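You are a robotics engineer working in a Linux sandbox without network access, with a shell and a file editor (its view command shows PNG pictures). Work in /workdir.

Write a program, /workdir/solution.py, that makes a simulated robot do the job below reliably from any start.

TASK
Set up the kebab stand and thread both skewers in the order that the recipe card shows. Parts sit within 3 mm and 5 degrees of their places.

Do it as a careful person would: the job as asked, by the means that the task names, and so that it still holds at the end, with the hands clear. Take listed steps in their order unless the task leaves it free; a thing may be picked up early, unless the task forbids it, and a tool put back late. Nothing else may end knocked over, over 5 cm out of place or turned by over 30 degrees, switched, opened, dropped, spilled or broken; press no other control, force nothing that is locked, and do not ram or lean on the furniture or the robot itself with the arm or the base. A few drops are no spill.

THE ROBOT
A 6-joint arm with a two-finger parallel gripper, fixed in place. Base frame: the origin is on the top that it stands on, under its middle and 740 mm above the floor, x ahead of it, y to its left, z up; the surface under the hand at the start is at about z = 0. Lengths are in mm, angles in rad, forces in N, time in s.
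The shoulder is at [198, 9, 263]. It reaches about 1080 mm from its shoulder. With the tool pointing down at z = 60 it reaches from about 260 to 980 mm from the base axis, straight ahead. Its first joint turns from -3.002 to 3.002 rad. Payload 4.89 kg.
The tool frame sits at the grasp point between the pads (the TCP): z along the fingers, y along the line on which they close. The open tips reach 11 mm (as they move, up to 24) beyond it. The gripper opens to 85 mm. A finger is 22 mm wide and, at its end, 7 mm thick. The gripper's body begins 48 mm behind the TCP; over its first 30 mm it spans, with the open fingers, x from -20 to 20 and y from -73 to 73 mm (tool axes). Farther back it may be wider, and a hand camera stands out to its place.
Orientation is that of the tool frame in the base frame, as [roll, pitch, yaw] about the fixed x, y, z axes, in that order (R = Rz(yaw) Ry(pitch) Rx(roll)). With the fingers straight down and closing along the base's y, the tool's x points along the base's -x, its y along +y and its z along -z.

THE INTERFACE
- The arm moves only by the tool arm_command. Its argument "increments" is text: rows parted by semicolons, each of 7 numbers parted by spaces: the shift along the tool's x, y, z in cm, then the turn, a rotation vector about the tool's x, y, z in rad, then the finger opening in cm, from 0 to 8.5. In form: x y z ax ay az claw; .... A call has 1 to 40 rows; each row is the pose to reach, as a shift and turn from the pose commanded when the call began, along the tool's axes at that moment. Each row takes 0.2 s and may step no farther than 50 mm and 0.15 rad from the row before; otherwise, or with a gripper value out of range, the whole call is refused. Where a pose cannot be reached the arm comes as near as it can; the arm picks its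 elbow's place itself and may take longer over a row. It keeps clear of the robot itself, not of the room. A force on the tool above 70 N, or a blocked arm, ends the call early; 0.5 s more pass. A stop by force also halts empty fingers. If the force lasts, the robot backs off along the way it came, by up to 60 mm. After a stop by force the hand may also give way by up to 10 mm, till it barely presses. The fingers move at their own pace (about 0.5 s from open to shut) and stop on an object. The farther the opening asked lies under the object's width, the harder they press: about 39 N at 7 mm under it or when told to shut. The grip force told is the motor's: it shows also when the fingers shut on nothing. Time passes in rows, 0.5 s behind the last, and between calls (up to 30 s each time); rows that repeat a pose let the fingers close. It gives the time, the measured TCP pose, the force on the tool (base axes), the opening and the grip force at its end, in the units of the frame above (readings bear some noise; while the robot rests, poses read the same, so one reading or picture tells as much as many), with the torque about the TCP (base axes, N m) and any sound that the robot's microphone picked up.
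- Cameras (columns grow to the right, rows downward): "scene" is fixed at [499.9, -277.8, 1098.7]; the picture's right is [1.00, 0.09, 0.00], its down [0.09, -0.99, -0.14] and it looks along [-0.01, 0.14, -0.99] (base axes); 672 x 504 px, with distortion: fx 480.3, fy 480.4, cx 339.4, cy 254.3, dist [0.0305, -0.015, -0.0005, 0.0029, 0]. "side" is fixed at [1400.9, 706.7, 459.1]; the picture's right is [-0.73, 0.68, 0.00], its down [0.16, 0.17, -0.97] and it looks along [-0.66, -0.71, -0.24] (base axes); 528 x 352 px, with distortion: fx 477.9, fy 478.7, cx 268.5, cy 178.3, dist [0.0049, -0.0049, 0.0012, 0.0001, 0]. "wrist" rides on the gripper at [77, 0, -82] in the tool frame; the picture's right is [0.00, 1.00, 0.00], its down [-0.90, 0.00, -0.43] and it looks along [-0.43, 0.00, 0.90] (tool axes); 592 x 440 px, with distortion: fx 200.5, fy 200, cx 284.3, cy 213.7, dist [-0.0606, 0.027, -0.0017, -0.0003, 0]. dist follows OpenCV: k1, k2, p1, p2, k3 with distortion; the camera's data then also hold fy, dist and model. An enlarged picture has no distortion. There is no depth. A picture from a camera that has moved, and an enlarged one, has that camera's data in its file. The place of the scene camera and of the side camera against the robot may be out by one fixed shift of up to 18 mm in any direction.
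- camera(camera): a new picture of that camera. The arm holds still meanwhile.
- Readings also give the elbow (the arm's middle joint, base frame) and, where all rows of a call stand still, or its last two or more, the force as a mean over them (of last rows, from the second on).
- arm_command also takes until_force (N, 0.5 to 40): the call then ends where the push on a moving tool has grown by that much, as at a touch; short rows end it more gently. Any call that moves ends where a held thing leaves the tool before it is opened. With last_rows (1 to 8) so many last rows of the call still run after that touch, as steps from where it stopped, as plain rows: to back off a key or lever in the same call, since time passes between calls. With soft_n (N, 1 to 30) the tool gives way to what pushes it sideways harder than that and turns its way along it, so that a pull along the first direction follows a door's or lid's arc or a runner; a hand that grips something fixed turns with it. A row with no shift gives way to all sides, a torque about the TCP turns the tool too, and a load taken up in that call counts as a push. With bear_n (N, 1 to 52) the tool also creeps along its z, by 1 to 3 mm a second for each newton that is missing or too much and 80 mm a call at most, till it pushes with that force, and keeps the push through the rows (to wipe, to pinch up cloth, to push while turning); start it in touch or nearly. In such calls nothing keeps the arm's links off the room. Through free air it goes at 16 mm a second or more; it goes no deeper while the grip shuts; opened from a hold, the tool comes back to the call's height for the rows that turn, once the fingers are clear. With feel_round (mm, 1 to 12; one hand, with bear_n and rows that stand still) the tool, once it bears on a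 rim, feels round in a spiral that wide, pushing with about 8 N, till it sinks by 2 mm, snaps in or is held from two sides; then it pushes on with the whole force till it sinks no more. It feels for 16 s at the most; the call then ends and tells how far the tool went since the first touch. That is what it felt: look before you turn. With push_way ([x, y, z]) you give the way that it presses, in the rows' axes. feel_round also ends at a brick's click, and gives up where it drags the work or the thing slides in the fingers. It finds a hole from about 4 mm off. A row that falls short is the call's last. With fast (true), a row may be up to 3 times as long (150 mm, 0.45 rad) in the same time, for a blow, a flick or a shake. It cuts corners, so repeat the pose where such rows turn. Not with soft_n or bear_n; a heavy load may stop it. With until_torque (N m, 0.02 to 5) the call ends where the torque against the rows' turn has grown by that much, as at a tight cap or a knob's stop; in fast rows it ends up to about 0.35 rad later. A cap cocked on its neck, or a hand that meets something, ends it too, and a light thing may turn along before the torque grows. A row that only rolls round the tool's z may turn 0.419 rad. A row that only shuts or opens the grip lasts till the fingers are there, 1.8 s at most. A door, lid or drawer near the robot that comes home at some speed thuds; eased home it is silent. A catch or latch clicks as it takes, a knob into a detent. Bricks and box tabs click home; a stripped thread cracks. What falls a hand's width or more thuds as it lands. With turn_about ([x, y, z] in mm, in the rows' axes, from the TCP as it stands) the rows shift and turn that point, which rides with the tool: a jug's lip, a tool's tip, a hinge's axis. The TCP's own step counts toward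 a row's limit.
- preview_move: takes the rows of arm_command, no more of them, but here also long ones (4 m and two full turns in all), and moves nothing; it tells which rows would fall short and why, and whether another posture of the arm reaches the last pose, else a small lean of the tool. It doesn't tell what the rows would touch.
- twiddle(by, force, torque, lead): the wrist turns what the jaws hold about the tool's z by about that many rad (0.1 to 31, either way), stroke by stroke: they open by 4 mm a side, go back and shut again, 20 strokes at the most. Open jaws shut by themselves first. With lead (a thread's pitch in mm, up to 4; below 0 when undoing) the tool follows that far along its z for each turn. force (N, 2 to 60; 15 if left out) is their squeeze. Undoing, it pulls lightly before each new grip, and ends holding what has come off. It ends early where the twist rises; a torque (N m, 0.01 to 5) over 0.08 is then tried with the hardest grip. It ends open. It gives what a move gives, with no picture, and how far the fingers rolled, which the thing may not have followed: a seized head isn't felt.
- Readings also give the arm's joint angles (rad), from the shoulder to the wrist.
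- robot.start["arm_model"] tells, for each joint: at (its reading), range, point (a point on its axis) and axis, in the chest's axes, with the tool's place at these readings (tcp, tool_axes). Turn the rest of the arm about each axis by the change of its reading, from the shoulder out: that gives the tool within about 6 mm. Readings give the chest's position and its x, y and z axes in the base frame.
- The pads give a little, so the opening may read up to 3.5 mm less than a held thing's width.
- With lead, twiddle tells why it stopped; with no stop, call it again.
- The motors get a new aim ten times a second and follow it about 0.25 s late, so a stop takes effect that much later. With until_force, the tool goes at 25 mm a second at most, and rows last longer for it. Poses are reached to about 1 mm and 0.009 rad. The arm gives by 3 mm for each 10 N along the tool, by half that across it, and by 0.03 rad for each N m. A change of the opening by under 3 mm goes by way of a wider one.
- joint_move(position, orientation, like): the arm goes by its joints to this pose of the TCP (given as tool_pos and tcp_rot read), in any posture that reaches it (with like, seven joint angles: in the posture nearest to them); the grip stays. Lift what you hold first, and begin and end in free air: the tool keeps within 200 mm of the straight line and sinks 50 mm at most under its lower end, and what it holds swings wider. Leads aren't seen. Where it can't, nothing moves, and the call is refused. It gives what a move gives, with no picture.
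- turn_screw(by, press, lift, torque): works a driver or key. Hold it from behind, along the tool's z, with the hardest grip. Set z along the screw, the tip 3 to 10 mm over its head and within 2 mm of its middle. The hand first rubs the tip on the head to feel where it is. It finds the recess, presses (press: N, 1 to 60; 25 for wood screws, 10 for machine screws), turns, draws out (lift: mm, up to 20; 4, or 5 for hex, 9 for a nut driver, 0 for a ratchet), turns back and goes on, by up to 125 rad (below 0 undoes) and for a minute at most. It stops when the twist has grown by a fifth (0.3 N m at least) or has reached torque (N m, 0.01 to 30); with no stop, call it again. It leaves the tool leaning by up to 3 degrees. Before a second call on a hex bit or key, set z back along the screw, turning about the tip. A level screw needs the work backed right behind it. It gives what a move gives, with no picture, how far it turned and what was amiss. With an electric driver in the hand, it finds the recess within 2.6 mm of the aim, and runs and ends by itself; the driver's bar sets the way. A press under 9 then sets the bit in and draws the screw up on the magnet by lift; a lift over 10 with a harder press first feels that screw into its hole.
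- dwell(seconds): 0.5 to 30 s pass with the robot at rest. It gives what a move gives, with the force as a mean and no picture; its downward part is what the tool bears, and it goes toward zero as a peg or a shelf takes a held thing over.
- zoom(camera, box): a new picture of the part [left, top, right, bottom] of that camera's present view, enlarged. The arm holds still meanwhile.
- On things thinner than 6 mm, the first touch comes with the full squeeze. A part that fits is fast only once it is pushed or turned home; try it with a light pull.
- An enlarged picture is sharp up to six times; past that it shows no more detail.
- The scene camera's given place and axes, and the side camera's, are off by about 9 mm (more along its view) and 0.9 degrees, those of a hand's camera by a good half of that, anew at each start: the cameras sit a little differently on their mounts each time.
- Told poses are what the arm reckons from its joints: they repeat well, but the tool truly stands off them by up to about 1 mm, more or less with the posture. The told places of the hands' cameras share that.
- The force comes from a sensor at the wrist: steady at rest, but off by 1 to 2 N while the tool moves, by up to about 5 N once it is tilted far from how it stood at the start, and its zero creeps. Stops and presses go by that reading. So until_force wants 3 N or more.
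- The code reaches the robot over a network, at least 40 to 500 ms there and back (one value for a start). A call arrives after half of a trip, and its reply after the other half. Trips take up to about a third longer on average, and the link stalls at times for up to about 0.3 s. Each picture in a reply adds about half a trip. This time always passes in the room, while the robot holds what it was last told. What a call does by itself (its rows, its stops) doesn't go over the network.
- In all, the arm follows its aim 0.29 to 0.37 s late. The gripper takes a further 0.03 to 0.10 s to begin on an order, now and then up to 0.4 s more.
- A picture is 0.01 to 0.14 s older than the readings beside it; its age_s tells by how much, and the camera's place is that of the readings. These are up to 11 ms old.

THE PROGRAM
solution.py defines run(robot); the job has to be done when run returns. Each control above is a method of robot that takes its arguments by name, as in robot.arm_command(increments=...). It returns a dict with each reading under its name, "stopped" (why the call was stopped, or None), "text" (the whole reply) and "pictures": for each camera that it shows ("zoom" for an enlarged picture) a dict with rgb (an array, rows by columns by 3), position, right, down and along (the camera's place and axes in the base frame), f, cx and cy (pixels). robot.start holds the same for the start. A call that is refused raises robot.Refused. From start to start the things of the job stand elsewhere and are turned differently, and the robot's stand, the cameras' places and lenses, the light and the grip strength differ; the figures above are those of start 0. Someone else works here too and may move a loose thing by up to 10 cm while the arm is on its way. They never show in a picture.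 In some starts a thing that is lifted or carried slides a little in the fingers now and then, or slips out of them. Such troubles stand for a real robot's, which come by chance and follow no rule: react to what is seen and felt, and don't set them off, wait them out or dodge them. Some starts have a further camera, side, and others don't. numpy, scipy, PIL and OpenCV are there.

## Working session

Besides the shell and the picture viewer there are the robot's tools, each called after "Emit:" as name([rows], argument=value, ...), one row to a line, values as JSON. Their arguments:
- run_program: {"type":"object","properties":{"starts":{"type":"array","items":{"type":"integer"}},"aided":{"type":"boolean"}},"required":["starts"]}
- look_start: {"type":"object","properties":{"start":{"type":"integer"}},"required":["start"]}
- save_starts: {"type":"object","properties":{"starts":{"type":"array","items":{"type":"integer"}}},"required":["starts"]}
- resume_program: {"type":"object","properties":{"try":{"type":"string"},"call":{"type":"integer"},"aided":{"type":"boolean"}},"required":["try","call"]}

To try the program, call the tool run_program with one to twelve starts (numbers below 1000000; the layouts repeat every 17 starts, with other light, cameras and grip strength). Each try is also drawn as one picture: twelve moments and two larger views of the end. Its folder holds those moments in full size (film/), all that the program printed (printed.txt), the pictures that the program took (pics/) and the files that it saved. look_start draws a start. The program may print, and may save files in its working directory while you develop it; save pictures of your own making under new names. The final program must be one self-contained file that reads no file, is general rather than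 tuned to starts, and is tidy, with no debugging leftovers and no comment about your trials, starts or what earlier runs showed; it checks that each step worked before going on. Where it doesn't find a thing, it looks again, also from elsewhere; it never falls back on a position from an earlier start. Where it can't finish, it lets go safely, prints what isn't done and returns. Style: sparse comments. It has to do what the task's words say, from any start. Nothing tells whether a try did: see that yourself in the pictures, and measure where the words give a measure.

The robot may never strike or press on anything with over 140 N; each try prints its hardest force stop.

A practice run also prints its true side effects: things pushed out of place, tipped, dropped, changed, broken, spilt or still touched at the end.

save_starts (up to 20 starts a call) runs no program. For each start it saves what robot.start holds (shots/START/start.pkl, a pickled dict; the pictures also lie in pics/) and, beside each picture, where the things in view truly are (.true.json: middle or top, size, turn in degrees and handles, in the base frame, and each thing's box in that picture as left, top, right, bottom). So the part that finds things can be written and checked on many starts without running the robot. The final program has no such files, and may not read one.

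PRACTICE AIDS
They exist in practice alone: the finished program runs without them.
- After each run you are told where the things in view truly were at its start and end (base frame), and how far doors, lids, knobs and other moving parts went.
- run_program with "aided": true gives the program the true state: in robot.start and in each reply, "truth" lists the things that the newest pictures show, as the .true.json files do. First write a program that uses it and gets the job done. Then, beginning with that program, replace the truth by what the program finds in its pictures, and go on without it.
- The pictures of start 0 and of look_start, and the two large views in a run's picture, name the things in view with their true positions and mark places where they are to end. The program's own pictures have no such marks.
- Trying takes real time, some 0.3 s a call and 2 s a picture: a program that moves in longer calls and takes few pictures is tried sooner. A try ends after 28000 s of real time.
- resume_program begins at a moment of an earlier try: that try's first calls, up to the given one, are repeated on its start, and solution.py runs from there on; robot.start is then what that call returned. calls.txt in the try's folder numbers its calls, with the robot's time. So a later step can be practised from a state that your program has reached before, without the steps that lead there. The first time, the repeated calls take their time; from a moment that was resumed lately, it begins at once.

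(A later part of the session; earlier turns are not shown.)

Emit:
run_program(starts=[118,119,120,121,122,123,124,125,126,127,128,129])

```text
start 118: the program ran to its end; ended at 414 s after 239 calls; force stops 0; side effects: none; picture: runs/045_start118/film.png
truly, at the start (base frame, mm): iron kebab stand middle [492.0, -189.0, 18.0], turned -73.0 degrees; drip trough middle [320.0, -190.0, 9.0], turned -119.0 degrees; steel skewer middle [194.0, -181.0, 77.0], turned 152.0 degrees; baby potato middle [641.0, -149.0, 24.0], turned 33.0 degrees; shallot chunk middle [834.0, -167.0, 12.0], turned 174.0 degrees; zucchini round middle [829.0, -257.0, 10.0], turned -68.0 degrees; cherry tomato middle [539.0, -359.0, 14.0], turned -52.0 degrees; steel skewer middle [156.0, -251.0, 77.0], turned 152.0 degrees; baby potato middle [751.0, -297.0, 24.0], turned -61.0 degrees; shallot chunk middle [744.0, -461.0, 12.0], turned 163.0 degrees; zucchini round middle [739.0, -547.0, 10.0], turned -44.0 degrees; cherry tomato middle [870.0, -316.0, 14.0], turned 176.0 degrees; white prep board middle [699.0, -261.0, 5.0], turned -178.0 degrees
truly, at the end (base frame, mm): iron kebab stand middle [492.0, -189.0, 18.0], turned -73.0 degrees; drip trough middle [492.0, -188.0, 21.0], turned -73.0 degrees; steel skewer middle [477.0, -141.0, 87.0], turned 8.0 degrees; baby potato middle [507.0, -236.0, 53.0], turned 18.0 degrees; shallot chunk middle [477.0, -140.0, 79.0], turned 149.0 degrees; zucchini round middle [507.0, -237.0, 101.0], turned -82.0 degrees; cherry tomato middle [507.0, -236.0, 125.0], turned -45.0 degrees; steel skewer middle [506.0, -236.0, 87.0], turned 9.0 degrees; baby potato middle [477.0, -141.0, 53.0], turned -54.0 degrees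; shallot chunk middle [506.0, -237.0, 79.0], turned 145.0 degrees; zucchini round middle [477.0, -141.0, 101.0], turned -119.0 degrees; cherry tomato middle [477.0, -141.0, 125.0], turned 172.0 degrees; white prep board middle [699.0, -261.0, 5.0], turned -178.0 degrees; skewer holder middle [175.0, -216.0, 13.0], turned 152.0 degrees; kebab recipe card middle [458.0, -548.0, 133.0], turned -178.0 degrees

start 119: the program ran to its end; ended at 494 s after 230 calls; force stops 0; side effects: none; picture: runs/045_start119/film.png
truly, at the start (base frame, mm): iron kebab stand middle [378.0, -369.0, 18.0], turned -180.0 degrees; drip trough middle [419.0, -119.0, 9.0], turned 148.0 degrees; steel skewer middle [211.0, -201.0, 77.0], turned 162.0 degrees; baby potato middle [491.0, -268.0, 14.0], turned -2.0 degrees; shallot chunk middle [829.0, -252.0, 12.0], turned 125.0 degrees; zucchini round middle [772.0, -512.0, 10.0], turned 134.0 degrees; cherry tomato middle [549.0, -147.0, 14.0], turned -85.0 degrees; steel skewer middle [186.0, -277.0, 77.0], turned 162.0 degrees; baby potato middle [713.0, -134.0, 17.0], turned -60.0 degrees; shallot chunk middle [573.0, -32.0, 12.0], turned -95.0 degrees; zucchini round middle [556.0, -292.0, 10.0], turned 19.0 degrees; cherry tomato middle [831.0, -178.0, 14.0], turned -179.0 degrees
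truly, at the end (base frame, mm): iron kebab stand middle [312.0, -387.0, 18.0], turned -179.0 degrees; drip trough middle [312.0, -388.0, 21.0], turned -179.0 degrees; steel skewer middle [361.0, -387.0, 87.0], turned 91.0 degrees; baby potato middle [261.0, -388.0, 53.0], turned -22.0 degrees; shallot chunk middle [360.0, -387.0, 79.0], turned 74.0 degrees; zucchini round middle [361.0, -387.0, 101.0], turned 44.0 degrees; cherry tomato middle [262.0, -388.0, 125.0], turned -139.0 degrees; steel skewer middle [262.0, -388.0, 87.0], turned 163.0 degrees; baby potato middle [361.0, -387.0, 53.0], turned -100.0 degrees; shallot chunk middle [261.0, -388.0, 79.0], turned -161.0 degrees; zucchini round middle [262.0, -388.0, 101.0], turned -11.0 degrees; cherry tomato middle [362.0, -387.0, 125.0], turned 135.0 degrees; kebab recipe card middle [500.0, -552.0, 133.0], turned -179.0 degrees; skewer holder middle [199.0, -239.0, 13.0], turned 162.0 degrees; white prep board middle [669.0, -291.0, 5.0], turned -180.0 degrees

start 120: the program ran to its end; ended at 466 s after 301 calls; force stops 0; side effects: none; picture: runs/045_start120/film.png
truly, at the start (base frame, mm): iron kebab stand middle [338.0, -308.0, 18.0], turned -91.0 degrees; drip trough middle [218.0, -257.0, 9.0], turned -106.0 degrees; steel skewer middle [98.0, -374.0, 77.0], turned -168.0 degrees; baby potato middle [727.0, -106.0, 14.0], turned 36.0 degrees; shallot chunk middle [762.0, -412.0, 12.0], turned 123.0 degrees; zucchini round middle [687.0, -418.0, 20.0], turned -16.0 degrees; cherry tomato middle [438.0, -397.0, 14.0], turned 170.0 degrees; steel skewer middle [115.0, -452.0, 77.0], turned -168.0 degrees; baby potato middle [611.0, -411.0, 24.0], turned 16.0 degrees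; shallot chunk middle [637.0, -266.0, 22.0], turned 125.0 degrees; zucchini round middle [460.0, -169.0, 10.0], turned 6.0 degrees; cherry tomato middle [539.0, -236.0, 24.0], turned 87.0 degrees; white prep board middle [611.0, -289.0, 5.0], turned -177.0 degrees
truly, at the end (base frame, mm): iron kebab stand middle [338.0, -308.0, 18.0], turned -91.0 degrees; drip trough middle [338.0, -309.0, 21.0], turned -90.0 degrees; steel skewer middle [339.0, -258.0, 87.0], turned 110.0 degrees; baby potato middle [338.0, -258.0, 53.0], turned 6.0 degrees; shallot chunk middle [338.0, -258.0, 79.0], turned 80.0 degrees; zucchini round middle [339.0, -258.0, 101.0], turned -48.0 degrees; cherry tomato middle [338.0, -358.0, 125.0], turned 179.0 degrees; steel skewer middle [338.0, -358.0, 87.0], turned -138.0 degrees; baby potato middle [338.0, -359.0, 53.0], turned 21.0 degrees; shallot chunk middle [337.0, -358.0, 79.0], turned 87.0 degrees; zucchini round middle [338.0, -359.0, 101.0], turned -22.0 degrees; cherry tomato middle [339.0, -259.0, 125.0], turned 69.0 degrees; kebab recipe card middle [414.0, -577.0, 133.0], turned -180.0 degrees; skewer holder middle [106.0, -413.0, 13.0], turned -167.0 degrees; white prep board middle [611.0, -289.0, 5.0], turned -177.0 degrees
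trough: it is not between the fingers
trough: the arm would meet itself
trough: the arm would meet itself
trough: the arm would meet itself
trough: the arm would meet itself

start 121: the program ran to its end; ended at 380 s after 223 calls; force stops 0; side effects: none; picture: runs/045_start121/film.png
truly, at the start (base frame, mm): iron kebab stand middle [473.0, -275.0, 18.0], turned 1.0 degrees; drip trough middle [244.0, -347.0, 9.0], turned 105.0 degrees; steel skewer middle [180.0, -118.0, 77.0], turned -154.0 degrees; baby potato middle [583.0, -381.0, 14.0], turned 89.0 degrees; shallot chunk middle [647.0, -387.0, 22.0], turned -27.0 degrees; zucchini round middle [737.0, -462.0, 10.0], turned -157.0 degrees; cherry tomato middle [867.0, -257.0, 14.0], turned 13.0 degrees; steel skewer middle [215.0, -190.0, 77.0], turned -154.0 degrees; baby potato middle [388.0, -398.0, 14.0], turned -120.0 degrees; shallot chunk middle [574.0, -142.0, 12.0], turned -140.0 degrees; zucchini round middle [315.0, -131.0, 10.0], turned 26.0 degrees; cherry tomato middle [408.0, -126.0, 14.0], turned 178.0 degrees
truly, at the end (base frame, mm): iron kebab stand middle [473.0, -275.0, 18.0], turned 1.0 degrees; drip trough middle [474.0, -275.0, 21.0], turned -179.0 degrees; steel skewer middle [522.0, -274.0, 87.0], turned 35.0 degrees; baby potato middle [522.0, -274.0, 53.0], turned 98.0 degrees; shallot chunk middle [522.0, -275.0, 79.0], turned -21.0 degrees; zucchini round middle [523.0, -274.0, 101.0], turned -167.0 degrees; cherry tomato middle [523.0, -274.0, 125.0], turned 23.0 degrees; steel skewer middle [423.0, -276.0, 87.0], turned -4.0 degrees; baby potato middle [424.0, -275.0, 53.0], turned -118.0 degrees; shallot chunk middle [423.0, -276.0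, 79.0], turned -163.0 degrees; zucchini round middle [423.0, -276.0, 101.0], turned 117.0 degrees; cherry tomato middle [423.0, -275.0, 125.0], turned 145.0 degrees; white prep board middle [720.0, -290.0, 5.0], turned 180.0 degrees; kebab recipe card middle [475.0, -566.0, 133.0], turned 177.0 degrees; skewer holder middle [198.0, -155.0, 13.0], turned -154.0 degrees

start 122: the program ran to its end; ended at 404 s after 224 calls; force stops 0; side effects: none; picture: runs/045_start122/film.png
truly, at the start (base frame, mm): iron kebab stand middle [345.0, -308.0, 18.0], turned -47.0 degrees; drip trough middle [321.0, -105.0, 9.0], turned -144.0 degrees; steel skewer middle [261.0, 47.0, 77.0], turned 164.0 degrees; baby potato middle [532.0, -288.0, 14.0], turned -8.0 degrees; shallot chunk middle [400.0, -171.0, 12.0], turned 148.0 degrees; zucchini round middle [796.0, -346.0, 10.0], turned 149.0 degrees; cherry tomato middle [597.0, -540.0, 24.0], turned 66.0 degrees; steel skewer middle [239.0, -30.0, 77.0], turned 164.0 degrees; baby potato middle [741.0, -305.0, 14.0], turned -160.0 degrees; shallot chunk middle [425.0, -432.0, 12.0], turned 23.0 degrees; zucchini round middle [479.0, -85.0, 10.0], turned -121.0 degrees; cherry tomato middle [553.0, -633.0, 14.0], turned -152.0 degrees
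truly, at the end (base frame, mm): iron kebab stand middle [345.0, -308.0, 18.0], turned -47.0 degrees; drip trough middle [345.0, -309.0, 21.0], turned 133.0 degrees; steel skewer middle [311.0, -272.0, 87.0], turned -162.0 degrees; baby potato middle [378.0, -345.0, 53.0], turned -31.0 degrees; shallot chunk middle [379.0, -344.0, 79.0], turned 119.0 degrees; zucchini round middle [311.0, -272.0, 101.0], turned 116.0 degrees; cherry tomato middle [311.0, -272.0, 125.0], turned 116.0 degrees; steel skewer middle [379.0, -345.0, 87.0], turned -129.0 degrees; baby potato middle [311.0, -272.0, 53.0], turned -113.0 degrees; shallot chunk middle [312.0, -272.0, 79.0], turned 6.0 degrees; zucchini round middle [379.0, -344.0, 101.0], turned -167.0 degrees; cherry tomato middle [378.0, -344.0, 125.0], turned 154.0 degrees; kebab recipe card middle [310.0, -560.0, 133.0], turned 135.0 degrees; skewer holder middle [250.0, 9.0, 13.0], turned 164.0 degrees; white prep board middle [587.0, -431.0, 5.0], turned 135.0 degrees

start 123: the program ran to its end; ended at 403 s after 233 calls; force stops 0; side effects: none; picture: runs/045_start123/film.png
truly, at the start (base frame, mm): iron kebab stand middle [341.0, -365.0, 18.0], turned -3.0 degrees; drip trough middle [496.0, -147.0, 9.0], turned 62.0 degrees; steel skewer middle [278.0, -175.0, 77.0], turned 164.0 degrees; baby potato middle [827.0, -441.0, 24.0], turned -53.0 degrees; shallot chunk middle [757.0, -15.0, 12.0], turned -30.0 degrees; zucchini round middle [541.0, -336.0, 10.0], turned 0.0 degrees; cherry tomato middle [721.0, -210.0, 24.0], turned 7.0 degrees; steel skewer middle [256.0, -251.0, 77.0], turned 164.0 degrees; baby potato middle [615.0, -258.0, 14.0], turned -6.0 degrees; shallot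 chunk middle [622.0, -340.0, 12.0], turned -136.0 degrees; zucchini round middle [844.0, -271.0, 16.0], turned 42.0 degrees; cherry tomato middle [481.0, -323.0, 14.0], turned -108.0 degrees; kebab recipe card middle [407.0, -552.0, 133.0], turned -177.0 degrees; skewer holder middle [267.0, -213.0, 13.0], turned 164.0 degrees
truly, at the end (base frame, mm): iron kebab stand middle [341.0, -365.0, 18.0], turned -3.0 degrees; drip trough middle [341.0, -364.0, 21.0], turned -3.0 degrees; steel skewer middle [391.0, -367.0, 87.0], turned 83.0 degrees; baby potato middle [391.0, -366.0, 53.0], turned 107.0 degrees; shallot chunk middle [392.0, -367.0, 79.0], turned -63.0 degrees; zucchini round middle [291.0, -362.0, 101.0], turned -20.0 degrees; cherry tomato middle [391.0, -367.0, 125.0], turned 4.0 degrees; steel skewer middle [291.0, -363.0, 87.0], turned 172.0 degrees; baby potato middle [291.0, -363.0, 53.0], turned -21.0 degrees; shallot chunk middle [292.0, -363.0, 79.0], turned -167.0 degrees; zucchini round middle [391.0, -367.0, 101.0], turned -99.0 degrees; cherry tomato middle [291.0, -363.0, 125.0], turned -108.0 degrees; kebab recipe card middle [407.0, -552.0, 133.0], turned -177.0 degrees; skewer holder middle [267.0, -213.0, 13.0], turned 164.0 degrees; white prep board middle [744.0, -305.0, 5.0], turned 179.0 degrees
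zucchini: it slipped from the fingers

start 124: the program ran to its end; ended at 401 s after 230 calls; force stops 0; side effects: none; picture: runs/045_start124/film.png
truly, at the start (base frame, mm): iron kebab stand middle [496.0, -137.0, 18.0], turned -88.0 degrees; drip trough middle [295.0, -109.0, 9.0], turned -84.0 degrees; steel skewer middle [201.0, -140.0, 77.0], turned 156.0 degrees; baby potato middle [532.0, -306.0, 14.0], turned -65.0 degrees; shallot chunk middle [763.0, -403.0, 12.0], turned 180.0 degrees; zucchini round middle [891.0, -235.0, 10.0], turned -58.0 degrees; cherry tomato middle [840.0, -383.0, 14.0], turned -85.0 degrees; steel skewer middle [168.0, -213.0, 77.0], turned 156.0 degrees; baby potato middle [317.0, -282.0, 14.0], turned -27.0 degrees; shallot chunk middle [836.0, -174.0, 12.0], turned 87.0 degrees; zucchini round middle [731.0, -214.0, 20.0], turned -22.0 degrees; cherry tomato middle [468.0, -286.0, 14.0], turned 167.0 degrees; white prep board middle [720.0, -190.0, 5.0], turned -180.0 degrees
truly, at the end (base frame, mm): iron kebab stand middle [496.0, -138.0, 18.0], turned -88.0 degrees; drip trough middle [496.0, -138.0, 21.0], turned -88.0 degrees; steel skewer middle [498.0, -188.0, 87.0], turned -10.0 degrees; baby potato middle [499.0, -188.0, 53.0], turned -55.0 degrees; shallot chunk middle [494.0, -88.0, 79.0], turned 77.0 degrees; zucchini round middle [494.0, -88.0, 101.0], turned -37.0 degrees; cherry tomato middle [494.0, -88.0, 125.0], turned 163.0 degrees; steel skewer middle [494.0, -88.0, 87.0], turned 19.0 degrees; baby potato middle [494.0, -88.0, 53.0], turned -27.0 degrees; shallot chunk middle [499.0, -188.0, 79.0], turned 71.0 degrees; zucchini round middle [498.0, -188.0, 101.0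], turned -41.0 degrees; cherry tomato middle [499.0, -188.0, 125.0], turned -179.0 degrees; white prep board middle [720.0, -190.0, 5.0], turned -180.0 degrees; kebab recipe card middle [445.0, -452.0, 133.0], turned 180.0 degrees; skewer holder middle [185.0, -176.0, 13.0], turned 156.0 degrees

start 125: the program ran to its end; ended at 403 s after 228 calls; force stops 0; side effects: none; picture: runs/045_start125/film.png
truly, at the start (base frame, mm): iron kebab stand middle [434.0, -168.0, 18.0], turned -30.0 degrees; drip trough middle [262.0, -349.0, 9.0], turned -93.0 degrees; steel skewer middle [175.0, -170.0, 77.0], turned 173.0 degrees; baby potato middle [806.0, -361.0, 14.0], turned -91.0 degrees; shallot chunk middle [680.0, 0.0, 12.0], turned 69.0 degrees; zucchini round middle [530.0, -388.0, 10.0], turned -163.0 degrees; cherry tomato middle [647.0, -543.0, 14.0], turned -172.0 degrees; steel skewer middle [165.0, -249.0, 77.0], turned 173.0 degrees; baby potato middle [648.0, -193.0, 24.0], turned 113.0 degrees; shallot chunk middle [674.0, -276.0, 22.0], turned 152.0 degrees; zucchini round middle [831.0, -213.0, 10.0], turned -127.0 degrees; cherry tomato middle [809.0, -421.0, 14.0], turned 125.0 degrees; kebab recipe card middle [360.0, -571.0, 133.0], turned -180.0 degrees; skewer holder middle [170.0, -209.0, 13.0], turned 173.0 degrees
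truly, at the end (base frame, mm): iron kebab stand middle [434.0, -168.0, 18.0], turned -30.0 degrees; drip trough middle [434.0, -168.0, 21.0], turned -30.0 degrees; steel skewer middle [390.0, -144.0, 87.0], turned 15.0 degrees; baby potato middle [391.0, -144.0, 53.0], turned 141.0 degrees; shallot chunk middle [391.0, -145.0, 79.0], turned 32.0 degrees; zucchini round middle [477.0, -193.0, 101.0], turned -156.0 degrees; cherry tomato middle [390.0, -144.0, 125.0], turned 96.0 degrees; steel skewer middle [477.0, -193.0, 87.0], turned 29.0 degrees; baby potato middle [477.0, -193.0, 53.0], turned 105.0 degrees; shallot chunk middle [476.0, -193.0, 79.0], turned 147.0 degrees; zucchini round middle [390.0, -144.0, 101.0], turned -141.0 degrees; cherry tomato middle [477.0, -194.0, 125.0], turned 118.0 degrees; skewer holder middle [170.0, -209.0, 13.0], turned 173.0 degrees; white prep board middle [670.0, -290.0, 5.0], turned 180.0 degrees

start 126: the program ran to its end; ended at 368 s after 227 calls; force stops 0; side effects: none; picture: runs/045_start126/film.png
truly, at the start (base frame, mm): iron kebab stand middle [499.0, -240.0, 18.0], turned 24.0 degrees; drip trough middle [301.0, -229.0, 9.0], turned -81.0 degrees; steel skewer middle [175.0, -123.0, 77.0], turned -180.0 degrees; baby potato middle [671.0, -54.0, 14.0], turned -119.0 degrees; shallot chunk middle [803.0, -185.0, 22.0], turned -9.0 degrees; zucchini round middle [444.0, -375.0, 10.0], turned 144.0 degrees; cherry tomato middle [876.0, -446.0, 14.0], turned 35.0 degrees; steel skewer middle [175.0, -203.0, 77.0], turned -180.0 degrees; baby potato middle [347.0, -382.0, 14.0], turned 80.0 degrees; shallot chunk middle [549.0, -31.0, 12.0], turned 111.0 degrees; zucchini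 round middle [672.0, -374.0, 20.0], turned 56.0 degrees; cherry tomato middle [543.0, -389.0, 14.0], turned -172.0 degrees
truly, at the end (base frame, mm): iron kebab stand middle [499.0, -240.0, 18.0], turned 24.0 degrees; drip trough middle [499.0, -239.0, 21.0], turned 24.0 degrees; steel skewer middle [544.0, -220.0, 87.0], turned -95.0 degrees; baby potato middle [545.0, -220.0, 53.0], turned -109.0 degrees; shallot chunk middle [544.0, -220.0, 79.0], turned -9.0 degrees; zucchini round middle [453.0, -261.0, 101.0], turned 156.0 degrees; cherry tomato middle [544.0, -220.0, 125.0], turned -129.0 degrees; steel skewer middle [453.0, -260.0, 87.0], turned 65.0 degrees; baby potato middle [452.0, -261.0, 53.0], turned 90.0 degrees; shallot chunk middle [454.0, -261.0, 79.0], turned 93.0 degrees; zucchini round middle [545.0, -220.0, 101.0], turned 72.0 degrees; cherry tomato middle [453.0, -261.0, 125.0], turned -145.0 degrees; white prep board middle [720.0, -290.0, 5.0], turned -180.0 degrees; kebab recipe card middle [530.0, -555.0, 133.0], turned -179.0 degrees; skewer holder middle [175.0, -163.0, 13.0], turned -180.0 degrees

start 127: the program ran to its end; ended at 443 s after 240 calls; force stops 0; side effects: none; picture: runs/045_start127/film.png
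truly, at the start (base frame, mm): iron kebab stand middle [431.0, -278.0, 18.0], turned -2.0 degrees; drip trough middle [499.0, -22.0, 9.0], turned 127.0 degrees; steel skewer middle [206.0, -129.0, 77.0], turned -179.0 degrees; baby potato middle [744.0, -67.0, 24.0], turned -44.0 degrees; shallot chunk middle [839.0, -260.0, 12.0], turned 100.0 degrees; zucchini round middle [755.0, -387.0, 10.0], turned 170.0 degrees; cherry tomato middle [586.0, -258.0, 14.0], turned 176.0 degrees; steel skewer middle [207.0, -209.0, 77.0], turned -179.0 degrees; baby potato middle [832.0, -408.0, 14.0], turned -106.0 degrees; shallot chunk middle [676.0, -164.0, 22.0], turned 50.0 degrees; zucchini round middle [890.0, -102.0, 10.0], turned 177.0 degrees; cherry tomato middle [385.0, -149.0, 14.0], turned 3.0 degrees; skewer holder middle [207.0, -169.0, 13.0], turned -179.0 degrees
truly, at the end (base frame, mm): iron kebab stand middle [431.0, -278.0, 18.0], turned -2.0 degrees; drip trough middle [431.0, -278.0, 21.0], turned 178.0 degrees; steel skewer middle [480.0, -279.0, 87.0], turned 12.0 degrees; baby potato middle [382.0, -276.0, 53.0], turned -89.0 degrees; shallot chunk middle [480.0, -279.0, 79.0], turned 55.0 degrees; zucchini round middle [381.0, -277.0, 101.0], turned 92.0 degrees; cherry tomato middle [480.0, -279.0, 125.0], turned 168.0 degrees; steel skewer middle [381.0, -276.0, 87.0], turned 70.0 degrees; baby potato middle [480.0, -278.0, 53.0], turned 142.0 degrees; shallot chunk middle [381.0, -276.0, 79.0], turned 1.0 degrees; zucchini round middle [480.0, -278.0, 101.0], turned 120.0 degrees; cherry tomato middle [381.0, -276.0, 125.0], turned -26.0 degrees; kebab recipe card middle [486.0, -458.0, 133.0], turned -179.0 degrees; white prep board middle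 [716.0, -171.0, 5.0], turned -180.0 degrees; skewer holder middle [207.0, -170.0, 13.0], turned -179.0 degrees
zucchini: it slipped from the fingers

start 128: the program ran to its end; ended at 466 s after 225 calls; force stops 0; side effects: none; picture: runs/045_start128/film.png
truly, at the start (base frame, mm): iron kebab stand middle [93.0, 430.0, 18.0], turned -68.0 degrees; drip trough middle [300.0, 480.0, 9.0], turned -96.0 degrees; steel skewer middle [233.0, 174.0, 77.0], turned -128.0 degrees; baby potato middle [156.0, 588.0, 14.0], turned 54.0 degrees; shallot chunk middle [65.0, 580.0, 12.0], turned -25.0 degrees; zucchini round middle [211.0, 889.0, 10.0], turned 80.0 degrees; cherry tomato middle [292.0, 864.0, 14.0], turned -73.0 degrees; steel skewer middle [296.0, 125.0, 77.0], turned -128.0 degrees; baby potato middle [426.0, 848.0, 14.0], turned 71.0 degrees; shallot chunk middle [581.0, 718.0, 12.0], turned 174.0 degrees; zucchini round middle [400.0, 557.0, 10.0], turned -48.0 degrees; cherry tomato middle [213.0, 480.0, 14.0], turned 3.0 degrees; skewer holder middle [265.0, 150.0, 13.0], turned -128.0 degrees; kebab recipe card middle [563.0, 408.0, 133.0], turned -87.0 degrees
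truly, at the end (base frame, mm): iron kebab stand middle [93.0, 430.0, 18.0], turned -68.0 degrees; drip trough middle [93.0, 430.0, 21.0], turned -68.0 degrees; steel skewer middle [112.0, 383.0, 87.0], turned -176.0 degrees; baby potato middle [111.0, 383.0, 53.0], turned 98.0 degrees; shallot chunk middle [112.0, 383.0, 79.0], turned -27.0 degrees; zucchini round middle [74.0, 476.0, 101.0], turned 73.0 degrees; cherry tomato middle [74.0, 476.0, 125.0], turned -76.0 degrees; steel skewer middle [74.0, 476.0, 87.0], turned 156.0 degrees; baby potato middle [73.0, 477.0, 53.0], turned -99.0 degrees; shallot chunk middle [74.0, 477.0, 79.0], turned 114.0 degrees; zucchini round middle [112.0, 383.0, 101.0], turned -15.0 degrees; cherry tomato middle [112.0, 383.0, 125.0], turned 22.0 degrees; white prep board middle [290.0, 720.0, 5.0], turned -90.0 degrees

start 129: the program ran to its end; ended at 591 s after 285 calls; force stops 0; side effects: none; picture: runs/045_start129/film.png
truly, at the start (base frame, mm): iron kebab stand middle [147.0, -284.0, 18.0], turned 140.0 degrees; drip trough middle [-82.0, -353.0, 9.0], turned 43.0 degrees; steel skewer middle [-164.0, -242.0, 77.0], turned 133.0 degrees; baby potato middle [34.0, -616.0, 14.0], turned 125.0 degrees; shallot chunk middle [82.0, -573.0, 12.0], turned -68.0 degrees; zucchini round middle [121.0, -660.0, 20.0], turned 70.0 degrees; cherry tomato middle [231.0, -818.0, 14.0], turned -101.0 degrees; steel skewer middle [-223.0, -296.0, 77.0], turned 133.0 degrees; baby potato middle [299.0, -619.0, 24.0], turned -32.0 degrees; shallot chunk middle [45.0, -504.0, 12.0], turned 92.0 degrees; zucchini round middle [334.0, -566.0, 20.0], turned 51.0 degrees; cherry tomato middle [79.0,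 -403.0, 14.0], turned 52.0 degrees
truly, at the end (base frame, mm): iron kebab stand middle [147.0, -284.0, 18.0], turned 140.0 degrees; drip trough middle [147.0, -285.0, 21.0], turned -40.0 degrees; steel skewer middle [109.0, -252.0, 87.0], turned -129.0 degrees; baby potato middle [109.0, -252.0, 53.0], turned 26.0 degrees; shallot chunk middle [186.0, -316.0, 79.0], turned -131.0 degrees; zucchini round middle [109.0, -252.0, 101.0], turned -51.0 degrees; cherry tomato middle [109.0, -252.0, 125.0], turned 120.0 degrees; steel skewer middle [185.0, -316.0, 87.0], turned -178.0 degrees; baby potato middle [185.0, -316.0, 53.0], turned 15.0 degrees; shallot chunk middle [108.0, -252.0, 79.0], turned 27.0 degrees; zucchini round middle [185.0, -316.0, 101.0], turned 53.0 degrees; cherry tomato middle [185.0, -317.0, 125.0], turned 26.0 degrees; skewer holder middle [-194.0, -269.0, 13.0], turned 133.0 degrees
```

```bash
cd /workdir && cmp solution.py old/solution_final_041.py && echo same && wc -l solution.py && ls runs | tail -30 && cat runs/045_start120/printed.txt
```

```text
same
1660 solution.py
040_start61
040_start78
041_start106
041_start107
041_start108
041_start109
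041_start110
041_start111
042_start112
042_start113
042_start114
042_start115
042_start116
042_start117
043_start106
043_start108
043_start116
044_start116
045_start118
045_start119
045_start120
045_start121
045_start122
045_start123
045_start124
045_start125
045_start126
045_start127
045_start128
045_start129
trough: it is not between the fingers
trough: the arm would meet itself
trough: the arm would meet itself
trough: the arm would meet itself
trough: the arm would meet itself
```

```bash
cd /workdir && for s in $(seq 106 129); do d=$(ls -d runs/*_start$s | tail -1); echo "== $d"; cat $d/printed.txt | cut -c1-200; done; ls runs/045_start129 runs/045_start120
```

```text
== runs/043_start106
 #177 inspect_load zucchini ok 0.89/119 moved [ 1.3  0.2 -0.2] lean 20 err [ 0.7 -0.8  0.2] tilt 20 grip 39.2 11.0N
   #179 stop: stopped in row 13: the held thing left the tool; the commanded pose is 35.6 0.0 [-1.1, 0.0, 0.9]
   #179 heard: thud
zucchini: it slipped from the fingers
 #191 sits zucchini FAIL 0.22/132 moved [-0.4  0.3 -0.3] lean 0 err [-98.1   2.5   0.1] tilt 0 
real 461 calls 246
== runs/041_start107
zucchini: it slipped from the fingers
== runs/043_start108
 #184 inspect zucchini FAIL 0.13/132 moved [0.2 1.  0.1] lean 0 err [93.1 -7.9 -0.4] tilt 0 
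zucchini: it is not between the fingers
 #189 inspect zucchini FAIL 0.09/132 moved [-0.2 -0.  -0.1] lean 0 err [93.5 -6.8 -0.3] tilt 0 
zucchini: it is not where it was
real 550 calls 241
== runs/041_start109
trough: it is not between the fingers
trough: it is not where it was
== runs/041_start110
== runs/041_start111
== runs/042_start112
tomato: it slipped from the fingers
== runs/042_start113
== runs/042_start114
potato: it is not where it was
potato: it is not where it was
== runs/042_start115
tomato: it is not between the fingers
tomato: it is not where it was
== runs/044_start116
[503.5, -284.4, 150.2] [3.14, 0.019, 3.044] [0.2, 0.4, -0.3] 4.4
iron k [453.0, -279.0, 18.0] yaw 175.0 tilt 0
steel  [141.0, -359.0, 77.0] yaw -156.0 tilt 0
baby p [759.0, -526.0, 14.0] yaw -147.0 tilt 0
steel  [504.0, -285.0, 108.0] yaw -113.0 tilt 2
baby p [372.0, -399.0, 14.0] yaw 31.0 tilt 0
== runs/042_start117
== runs/045_start118
== runs/045_start119
== runs/045_start120
trough: it is not between the fingers
trough: the arm would meet itself
trough: the arm would meet itself
trough: the arm would meet itself
trough: the arm would meet itself
== runs/045_start121
== runs/045_start122
== runs/045_start123
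zucchini: it slipped from the fingers
== runs/045_start124
== runs/045_start125
== runs/045_start126
== runs/045_start127
zucchini: it slipped from the fingers
== runs/045_start128
== runs/045_start129
runs/045_start120:
calls.txt
film
film.png
pics
printed.txt
solution.py

runs/045_start129:
calls.txt
film
film.png
pics
printed.txt
solution.py
```

View /workdir/runs/045_start120/film.png

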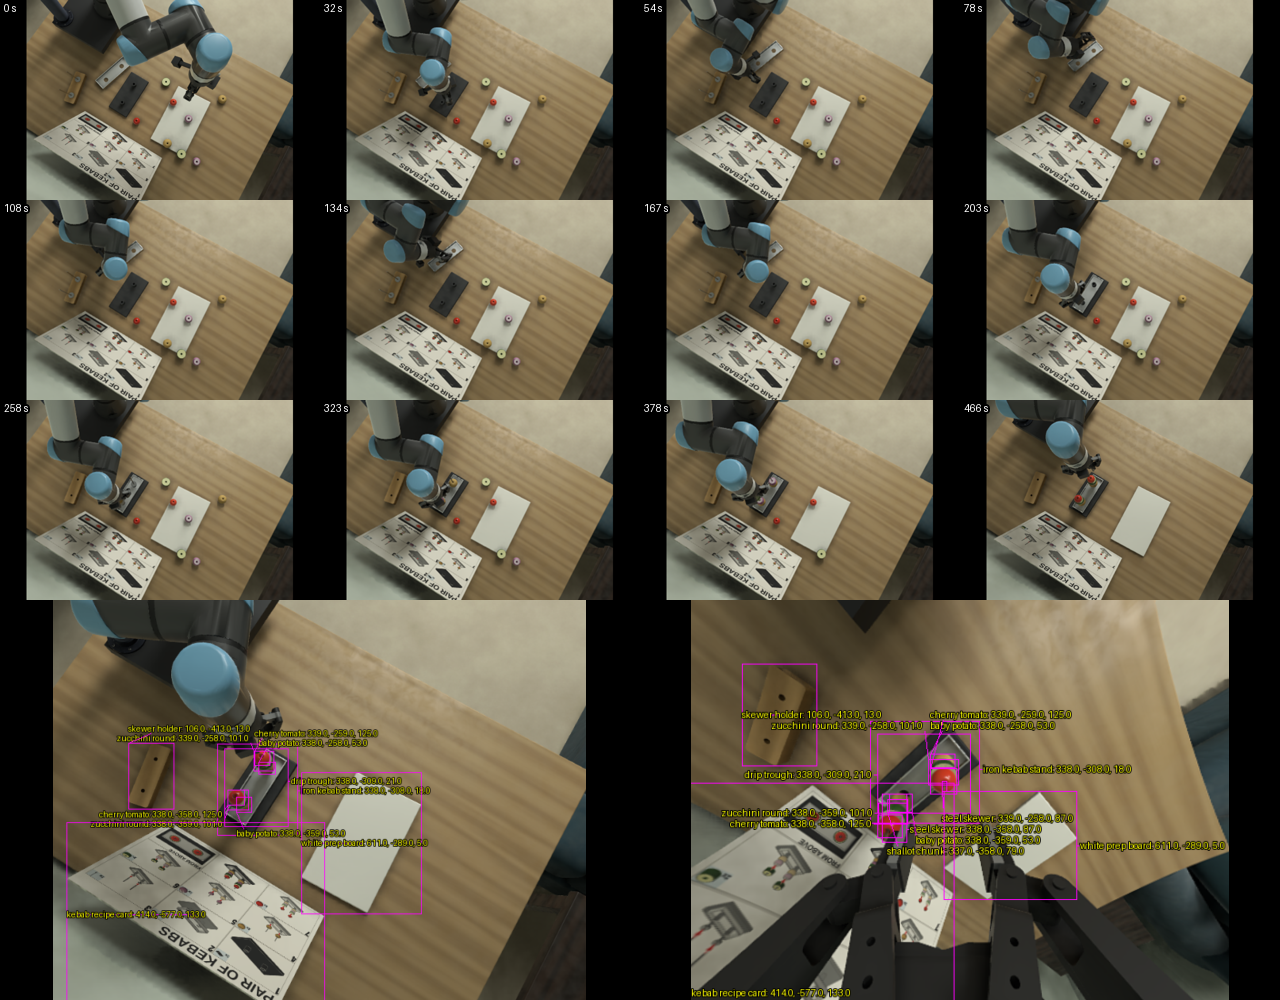

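```bash
cd /workdir && cut -c1-220 runs/045_start120/calls.txt | head -90; ls src; grep -n "meet itself" -r src
```

```text
1 2.6 s arm_command
2 4.7 s arm_command
3 4.8 s camera
4 10.1 s arm_command
5 10.2 s camera
6 16.0 s arm_command
7 16.1 s zoom
8 16.2 s camera
9 20.9 s arm_command
10 20.9 s zoom
11 25.4 s arm_command
12 25.4 s zoom
13 25.5 s camera
14 29.0 s arm_command
15 29.1 s zoom
16 32.1 s arm_command
17 32.2 s zoom
18 36.5 s arm_command
19 36.6 s zoom
20 41.0 s arm_command
21 41.0 s zoom
22 43.7 s arm_command
23 43.7 s zoom
24 46.9 s arm_command
25 47.0 s camera
26 47.7 s zoom
27 49.0 s arm_command
28 51.7 s arm_command
29 51.8 s zoom
30 53.6 s arm_command
31 55.1 s arm_command
32 59.5 s arm_command
33 62.8 s arm_command
34 62.8 s camera
35 63.5 s zoom
36 65.0 s preview_move
37 66.5 s arm_command
38 66.6 s camera
39 67.2 s zoom
40 68.6 s preview_move
41 69.7 s arm_command
42 69.7 s preview_move
43 70.8 s arm_command
44 71.1 s preview_move
45 72.0 s arm_command
46 74.3 s preview_move
47 77.8 s arm_command
48 77.9 s preview_move
49 81.2 s arm_command
50 81.2 s camera
51 82.0 s zoom
52 83.3 s preview_move
53 84.2 s arm_command
54 84.3 s preview_move
55 85.4 s arm_command
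56 85.4 s preview_move
57 86.3 s arm_command
58 91.3 s preview_move
59 91.4 s preview_move
60 95.1 s arm_command
61 95.2 s camera
62 95.8 s zoom
63 100.9 s arm_command
64 101.0 s camera
65 101.7 s zoom
66 104.5 s preview_move
67 108.2 s arm_command
68 108.2 s camera
69 108.9 s zoom
70 114.1 s arm_command
71 114.2 s camera
72 114.9 s zoom
73 115.2 s preview_move
74 116.3 s arm_command
75 116.3 s preview_move
76 117.5 s arm_command
77 117.5 s preview_move
78 118.4 s arm_command
79 123.7 s preview_move
80 127.4 s arm_command
81 127.5 s camera
82 128.2 s zoom
83 133.9 s arm_command
84 134.0 s camera
85 134.7 s zoom
86 137.6 s preview_move
87 141.7 s arm_command
88 141.7 s camera
89 142.5 s zoom
90 148.2 s arm_command
a_geom.py
b_things.py
c_arm.py
d_grips.py
e_view.py
f_fit.py
g_find.py
gs_stray.py
h_eyes.py
i_job.py
src/c_arm.py:194:            raise NoWay('the arm would meet itself')
```

```bash
cd /workdir && cat src/c_arm.py
```

```text
# ---------------------------------------------------------------- moving

LEVER = np.array([750.0, 750.0, 600.0, 350.0, 300.0, 120.0])
MARGIN, CRUISE = 20.0, 30.0

# The wrist gets behind the mast only over its head.
OVER_MAST = np.array([(swing, lift, bend, pitch, 90 * DEG, 0) for swing, lift, bend, pitch in (
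    (-1.3, -0.1, 0.55, 1.31), (-2.85, -0.1, 0.55, 1.31), (-2.87, -0.02, 0.42, 1.12), (-2.87, 0.08, 1.28, 0.74),
    (-2.87, 0.1, 1.7, 1.54))])


def behind_mast(q):
    return (q[..., 0] < -2.4) & (np.sin(q[..., 1]) + np.sin(q[..., 1] + q[..., 2]) > 0.5)


def way(q, other):
    """About how far the arm has to go between these joint angles."""
    return np.linalg.norm((q - other) * LEVER, axis=-1) + 3200 * (behind_mast(q) != behind_mast(other))


class Arm:
    """Moves the robot along paths that keep clear of itself and of the known things."""

    def __init__(self, robot, things):
        self.robot, self.things, self.kin = robot, things, Kinematics(robot.start)
        self.random = np.random.default_rng(0)
        self.opening, self.load, self.hold = 85.0, None, None
        self.barred, self.shunned, self.offset = [], [], np.zeros(3)
        self._read(robot.start)

    def _read(self, reply):
        self.pose = shift(*reply['tool_pos'] + self.offset)
        self.pose[:3, :3] = Rotation.from_euler('xyz', reply['tcp_rot']).as_matrix()
        self.q = np.delete(reply['joint angles'], 2)
        self.width, self.squeeze = reply['gripper_width'], reply['grip_force']
        if self.load:
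            self.load.pose = self.pose @ self.hold

    def solids(self):
        _, centres, radii = self.kin.arm_balls(self.q[None])
        links = [Solid(shift(*centre), (0, 0, 0), 0.8 * radius) for centre, radius in zip(centres[0], radii)]
        return hand_solids(self.pose, self.width) + links + MAST + COLUMN + [PLATE]

    def gauge(self, opening, load=None, skip=(), floor=0.0):
        """A function of joint angles: the gaps to the robot itself and to the room."""
        balls = hand_balls(opening)
        padded = balls[:, 3]
        if load:
            extra = np.array(BALLS[load[0]], float)
            balls = np.vstack([balls, np.column_stack([apply(load[1], extra[:, :3]), extra[:, 3]])])
            padded = np.r_[padded, extra[:, 3] + 8]
        solids = [solid for thing in self.things if thing is not self.load and thing not in skip
                  for solid in thing.solids()]

        def gaps(q):
            valid = np.isfinite(q).all(1)
            q = np.nan_to_num(q)
            poses, centres, radii = self.kin.arm_balls(q)
            hand = apply(poses, balls[:, :3])
            own = self.kin.self_gap(q, (centres, radii), (hand, padded))
            for bar in self.barred:
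                own = np.minimum(own, way(q, bar) - 40)
            centres, radii = np.concatenate([centres, hand], 1), np.r_[radii, balls[:, 3]]
            low = centres[..., 2] - radii
            room, radii = low - floor, np.broadcast_to(radii, low.shape)
            for solid in solids:
                near = low < solid.top + 50
                room[near] = np.minimum(room[near], solid.distance(centres[near]) - radii[near])
            return np.where(valid, own, -100), room.min(1)
        return gaps

    def _transit_gap(self):
        """Like gauge, as two columns that should both stay over the margin."""
        gaps = self.gauge(self.width, self.load and (self.load.kind, self.hold), floor=CRUISE)
        return lambda q: np.column_stack(gaps(q)) + [MARGIN - 4, 0]

    @staticmethod
    def _between(a, b, mm=14.0):
        return np.linspace(a, b, int(np.linalg.norm((b - a) * LEVER) / mm) + 2)

    def route(self, start, goal, effort):
        """The corners of a free path between two sets of joint angles."""
        ends, gap = np.array([start, goal]), self._transit_gap()
        at_ends, crossing = gap(ends), behind_mast(start) != behind_mast(goal)
        if at_ends[1].min() < -CRUISE or crossing and gap(OVER_MAST).min() < MARGIN:
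            raise NoWay('the arm cannot get there')
        if crossing:
            over = list(OVER_MAST[::-1] if behind_mast(start) else OVER_MAST)
            return self.route(start, over[0], effort) + over[1:-1] + self.route(over[-1], goal, effort)

        def advance(a, b):
            """The farthest free point from a toward b, and whether it is b."""
            q = self._between(a, b)
            away = np.linalg.norm((q[:, None] - ends) * LEVER, axis=2, keepdims=True)
            bad = np.flatnonzero((gap(q) < np.minimum(MARGIN, (at_ends - 2 + 0.08 * away).min(1))).any(1))
            return (b, True) if not len(bad) else (q[max(bad[0] - 2, 0)], False)

        def raised(level):
            return self.kin.joints([shift(z=max(level - pose[2, 3], 0)) @ pose for pose in self.kin.forward(ends)[0]])

        paths = ([start, *raised(level), goal] for level in (0, 130, 210, 280, 380))
        path = next((p for p in paths if np.isfinite(p).all() and all(advance(a, b)[1] for a, b in zip(p, p[1:]))), None)
        if path is None:
            path = self._grow(ends, advance, effort)
        for _ in range(15 * (len(path) > 4) * len(path)):
            i, j = sorted(self.random.choice(len(path) - 1, 2))
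            a, b = (path[k] + self.random.random() * (path[k + 1] - path[k]) for k in (i, j))
            if i < j and advance(a, b)[1]:
                path = path[:i + 1] + [a, b] + path[j + 1:]
        return path

    def _grow(self, ends, advance, effort):
        """Grows a random tree from either end until the two meet."""
        trees = [([end], [0]) for end in ends]
        low, high = np.maximum(self.kin.low, -3.0), np.minimum(self.kin.high, 3.5)
        low[0], high[0] = max(low[0], ends[:, 0].min() - 0.6), min(high[0], ends[:, 0].max() + 0.6)
        for step in range(effort):
            aim = self.random.uniform(low, high)
            if self.random.random() < 0.6:
                aim = np.where(self.random.random(6) < 0.5, aim, ends[self.random.integers(2)])
            for k in (step % 2, 1 - step % 2):
                nodes, parents = trees[k]
                far = np.linalg.norm((np.array(nodes) - aim) * LEVER, axis=1)
                i, meeting = int(far.argmin()), k != step % 2
                if not meeting:
                    aim = nodes[i] + (aim - nodes[i]) * min(1.0, 350 / max(far[i], 1))
                aim, whole = advance(nodes[i], aim)
                if np.array_equal(aim, nodes[i]) and not whole:
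                    break
                nodes.append(aim)
                parents.append(i)
                if meeting and whole:
                    halves = []
                    for nodes, parents in trees:
                        chain = [len(nodes) - 1]
                        while chain[-1]:
                            chain.append(parents[chain[-1]])
                        halves.append([nodes[i] for i in chain])
                    return halves[0][::-1] + halves[1][1:]
        raise NoWay('no free path')

    def _rows(self, poses):
        rows = [np.r_[step_between(self.pose, pose) * [0.1, 0.1, 0.1, 1, 1, 1], self.opening / 10] for pose in poses]
        return '; '.join(' '.join(f'{value:.4f}' for value in row) for row in rows)

    def _allowed(self, poses):
        """Asks the controller where the path passes close to the robot itself."""
        q = self.kin.joints(poses)
        if self.gauge(self.width)(q)[0].min() > 25:
            return True
        short = re.search(r'fall short\D*(\d+)', self.robot.preview_move(increments=self._rows(poses))['text'])
        if short:
            self.barred.append(np.nan_to_num(q[int(short.group(1)) - 1]))
        return not short

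    def _send(self, poses, **guard):
        """Runs the rows; tells whether a force ended them."""
        reply = self.robot.arm_command(increments=self._rows(poses), **guard)
        self._read(reply)
        if self.load and reply['stopped'] and 'left' in reply['stopped']:
            if not self.holding():
                raise Trouble('it slipped from the fingers')
            return self._send(poses[int(np.argmin([apart(self.pose, pose)[0] for pose in poses])):], **guard)
        return bool(reply['stopped'])

    def travel(self, goal, effort=4000):
        for _ in range(6):
            path = self.route(self.q, self.kin.joints(goal)[0], effort)
            q = np.vstack([self._between(a, b, 3.0) for a, b in zip(path, path[1:])])
            poses = self.kin.forward(q)[0]
            pace = np.clip(1.2 * self._transit_gap()(q).min(1), 14, 42)
            time = np.max([np.linalg.norm(np.diff(poses[:, :3, 3], axis=0), axis=1) / pace[1:],
                           np.linalg.norm(np.diff(poses[:, :3, :3], axis=0), axis=(1, 2)) / 0.17,
                           np.abs(np.diff(q, axis=0)).max(1) / 0.16], 0).cumsum()
            rows = poses[1:][np.searchsorted(time, np.linspace(0, time[-1], int(time[-1]) + 2)[1:])]
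            rows[-1] = goal
            for part in np.array_split(rows, (len(rows) - 1) // 24 + 1):
                if not self._allowed(part):
                    break
                if self._send(part):
                    raise Trouble('the arm met something on its way')
                if apart(self.pose, part[-1])[0] > 10:
                    break
            else:
                return
        raise NoWay('the arm cannot get there')

    def slide(self, goal, mm=20.0, force=None):
        """Goes straight; tells whether it touched something on the way."""
        rows = line(self.pose, goal, max(mm, apart(self.pose, goal)[0] / 38), 0.1)
        if not self._allowed(rows):
            raise NoWay('the arm would meet itself')
        return self._send(rows, **({'until_force': force} if force else {}))

    def feel_round(self, mm):
        """Presses down in a small spiral until the held thing finds its way in."""
        self._send([self.pose] * 4, bear_n=8, feel_round=mm, push_way=list(-self.pose[2, :3]))

    def grip(self, opening):
        self.opening = float(np.clip(opening, 0, 85))
        self._send([self.pose] * 2)

    def pinch(self, width, force):
        """Shuts the fingers little by little until they press with this force."""
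        for opening in np.arange(width - 4.5, width - 11, -1.5):
            self.grip(opening)
            if self.squeeze >= force:
                return

    @property
    def filled(self):
        return self.squeeze > 1 and self.width > 2

    def holding(self):
        self._read(self.robot.dwell(seconds=1.0))
        return self.filled
```

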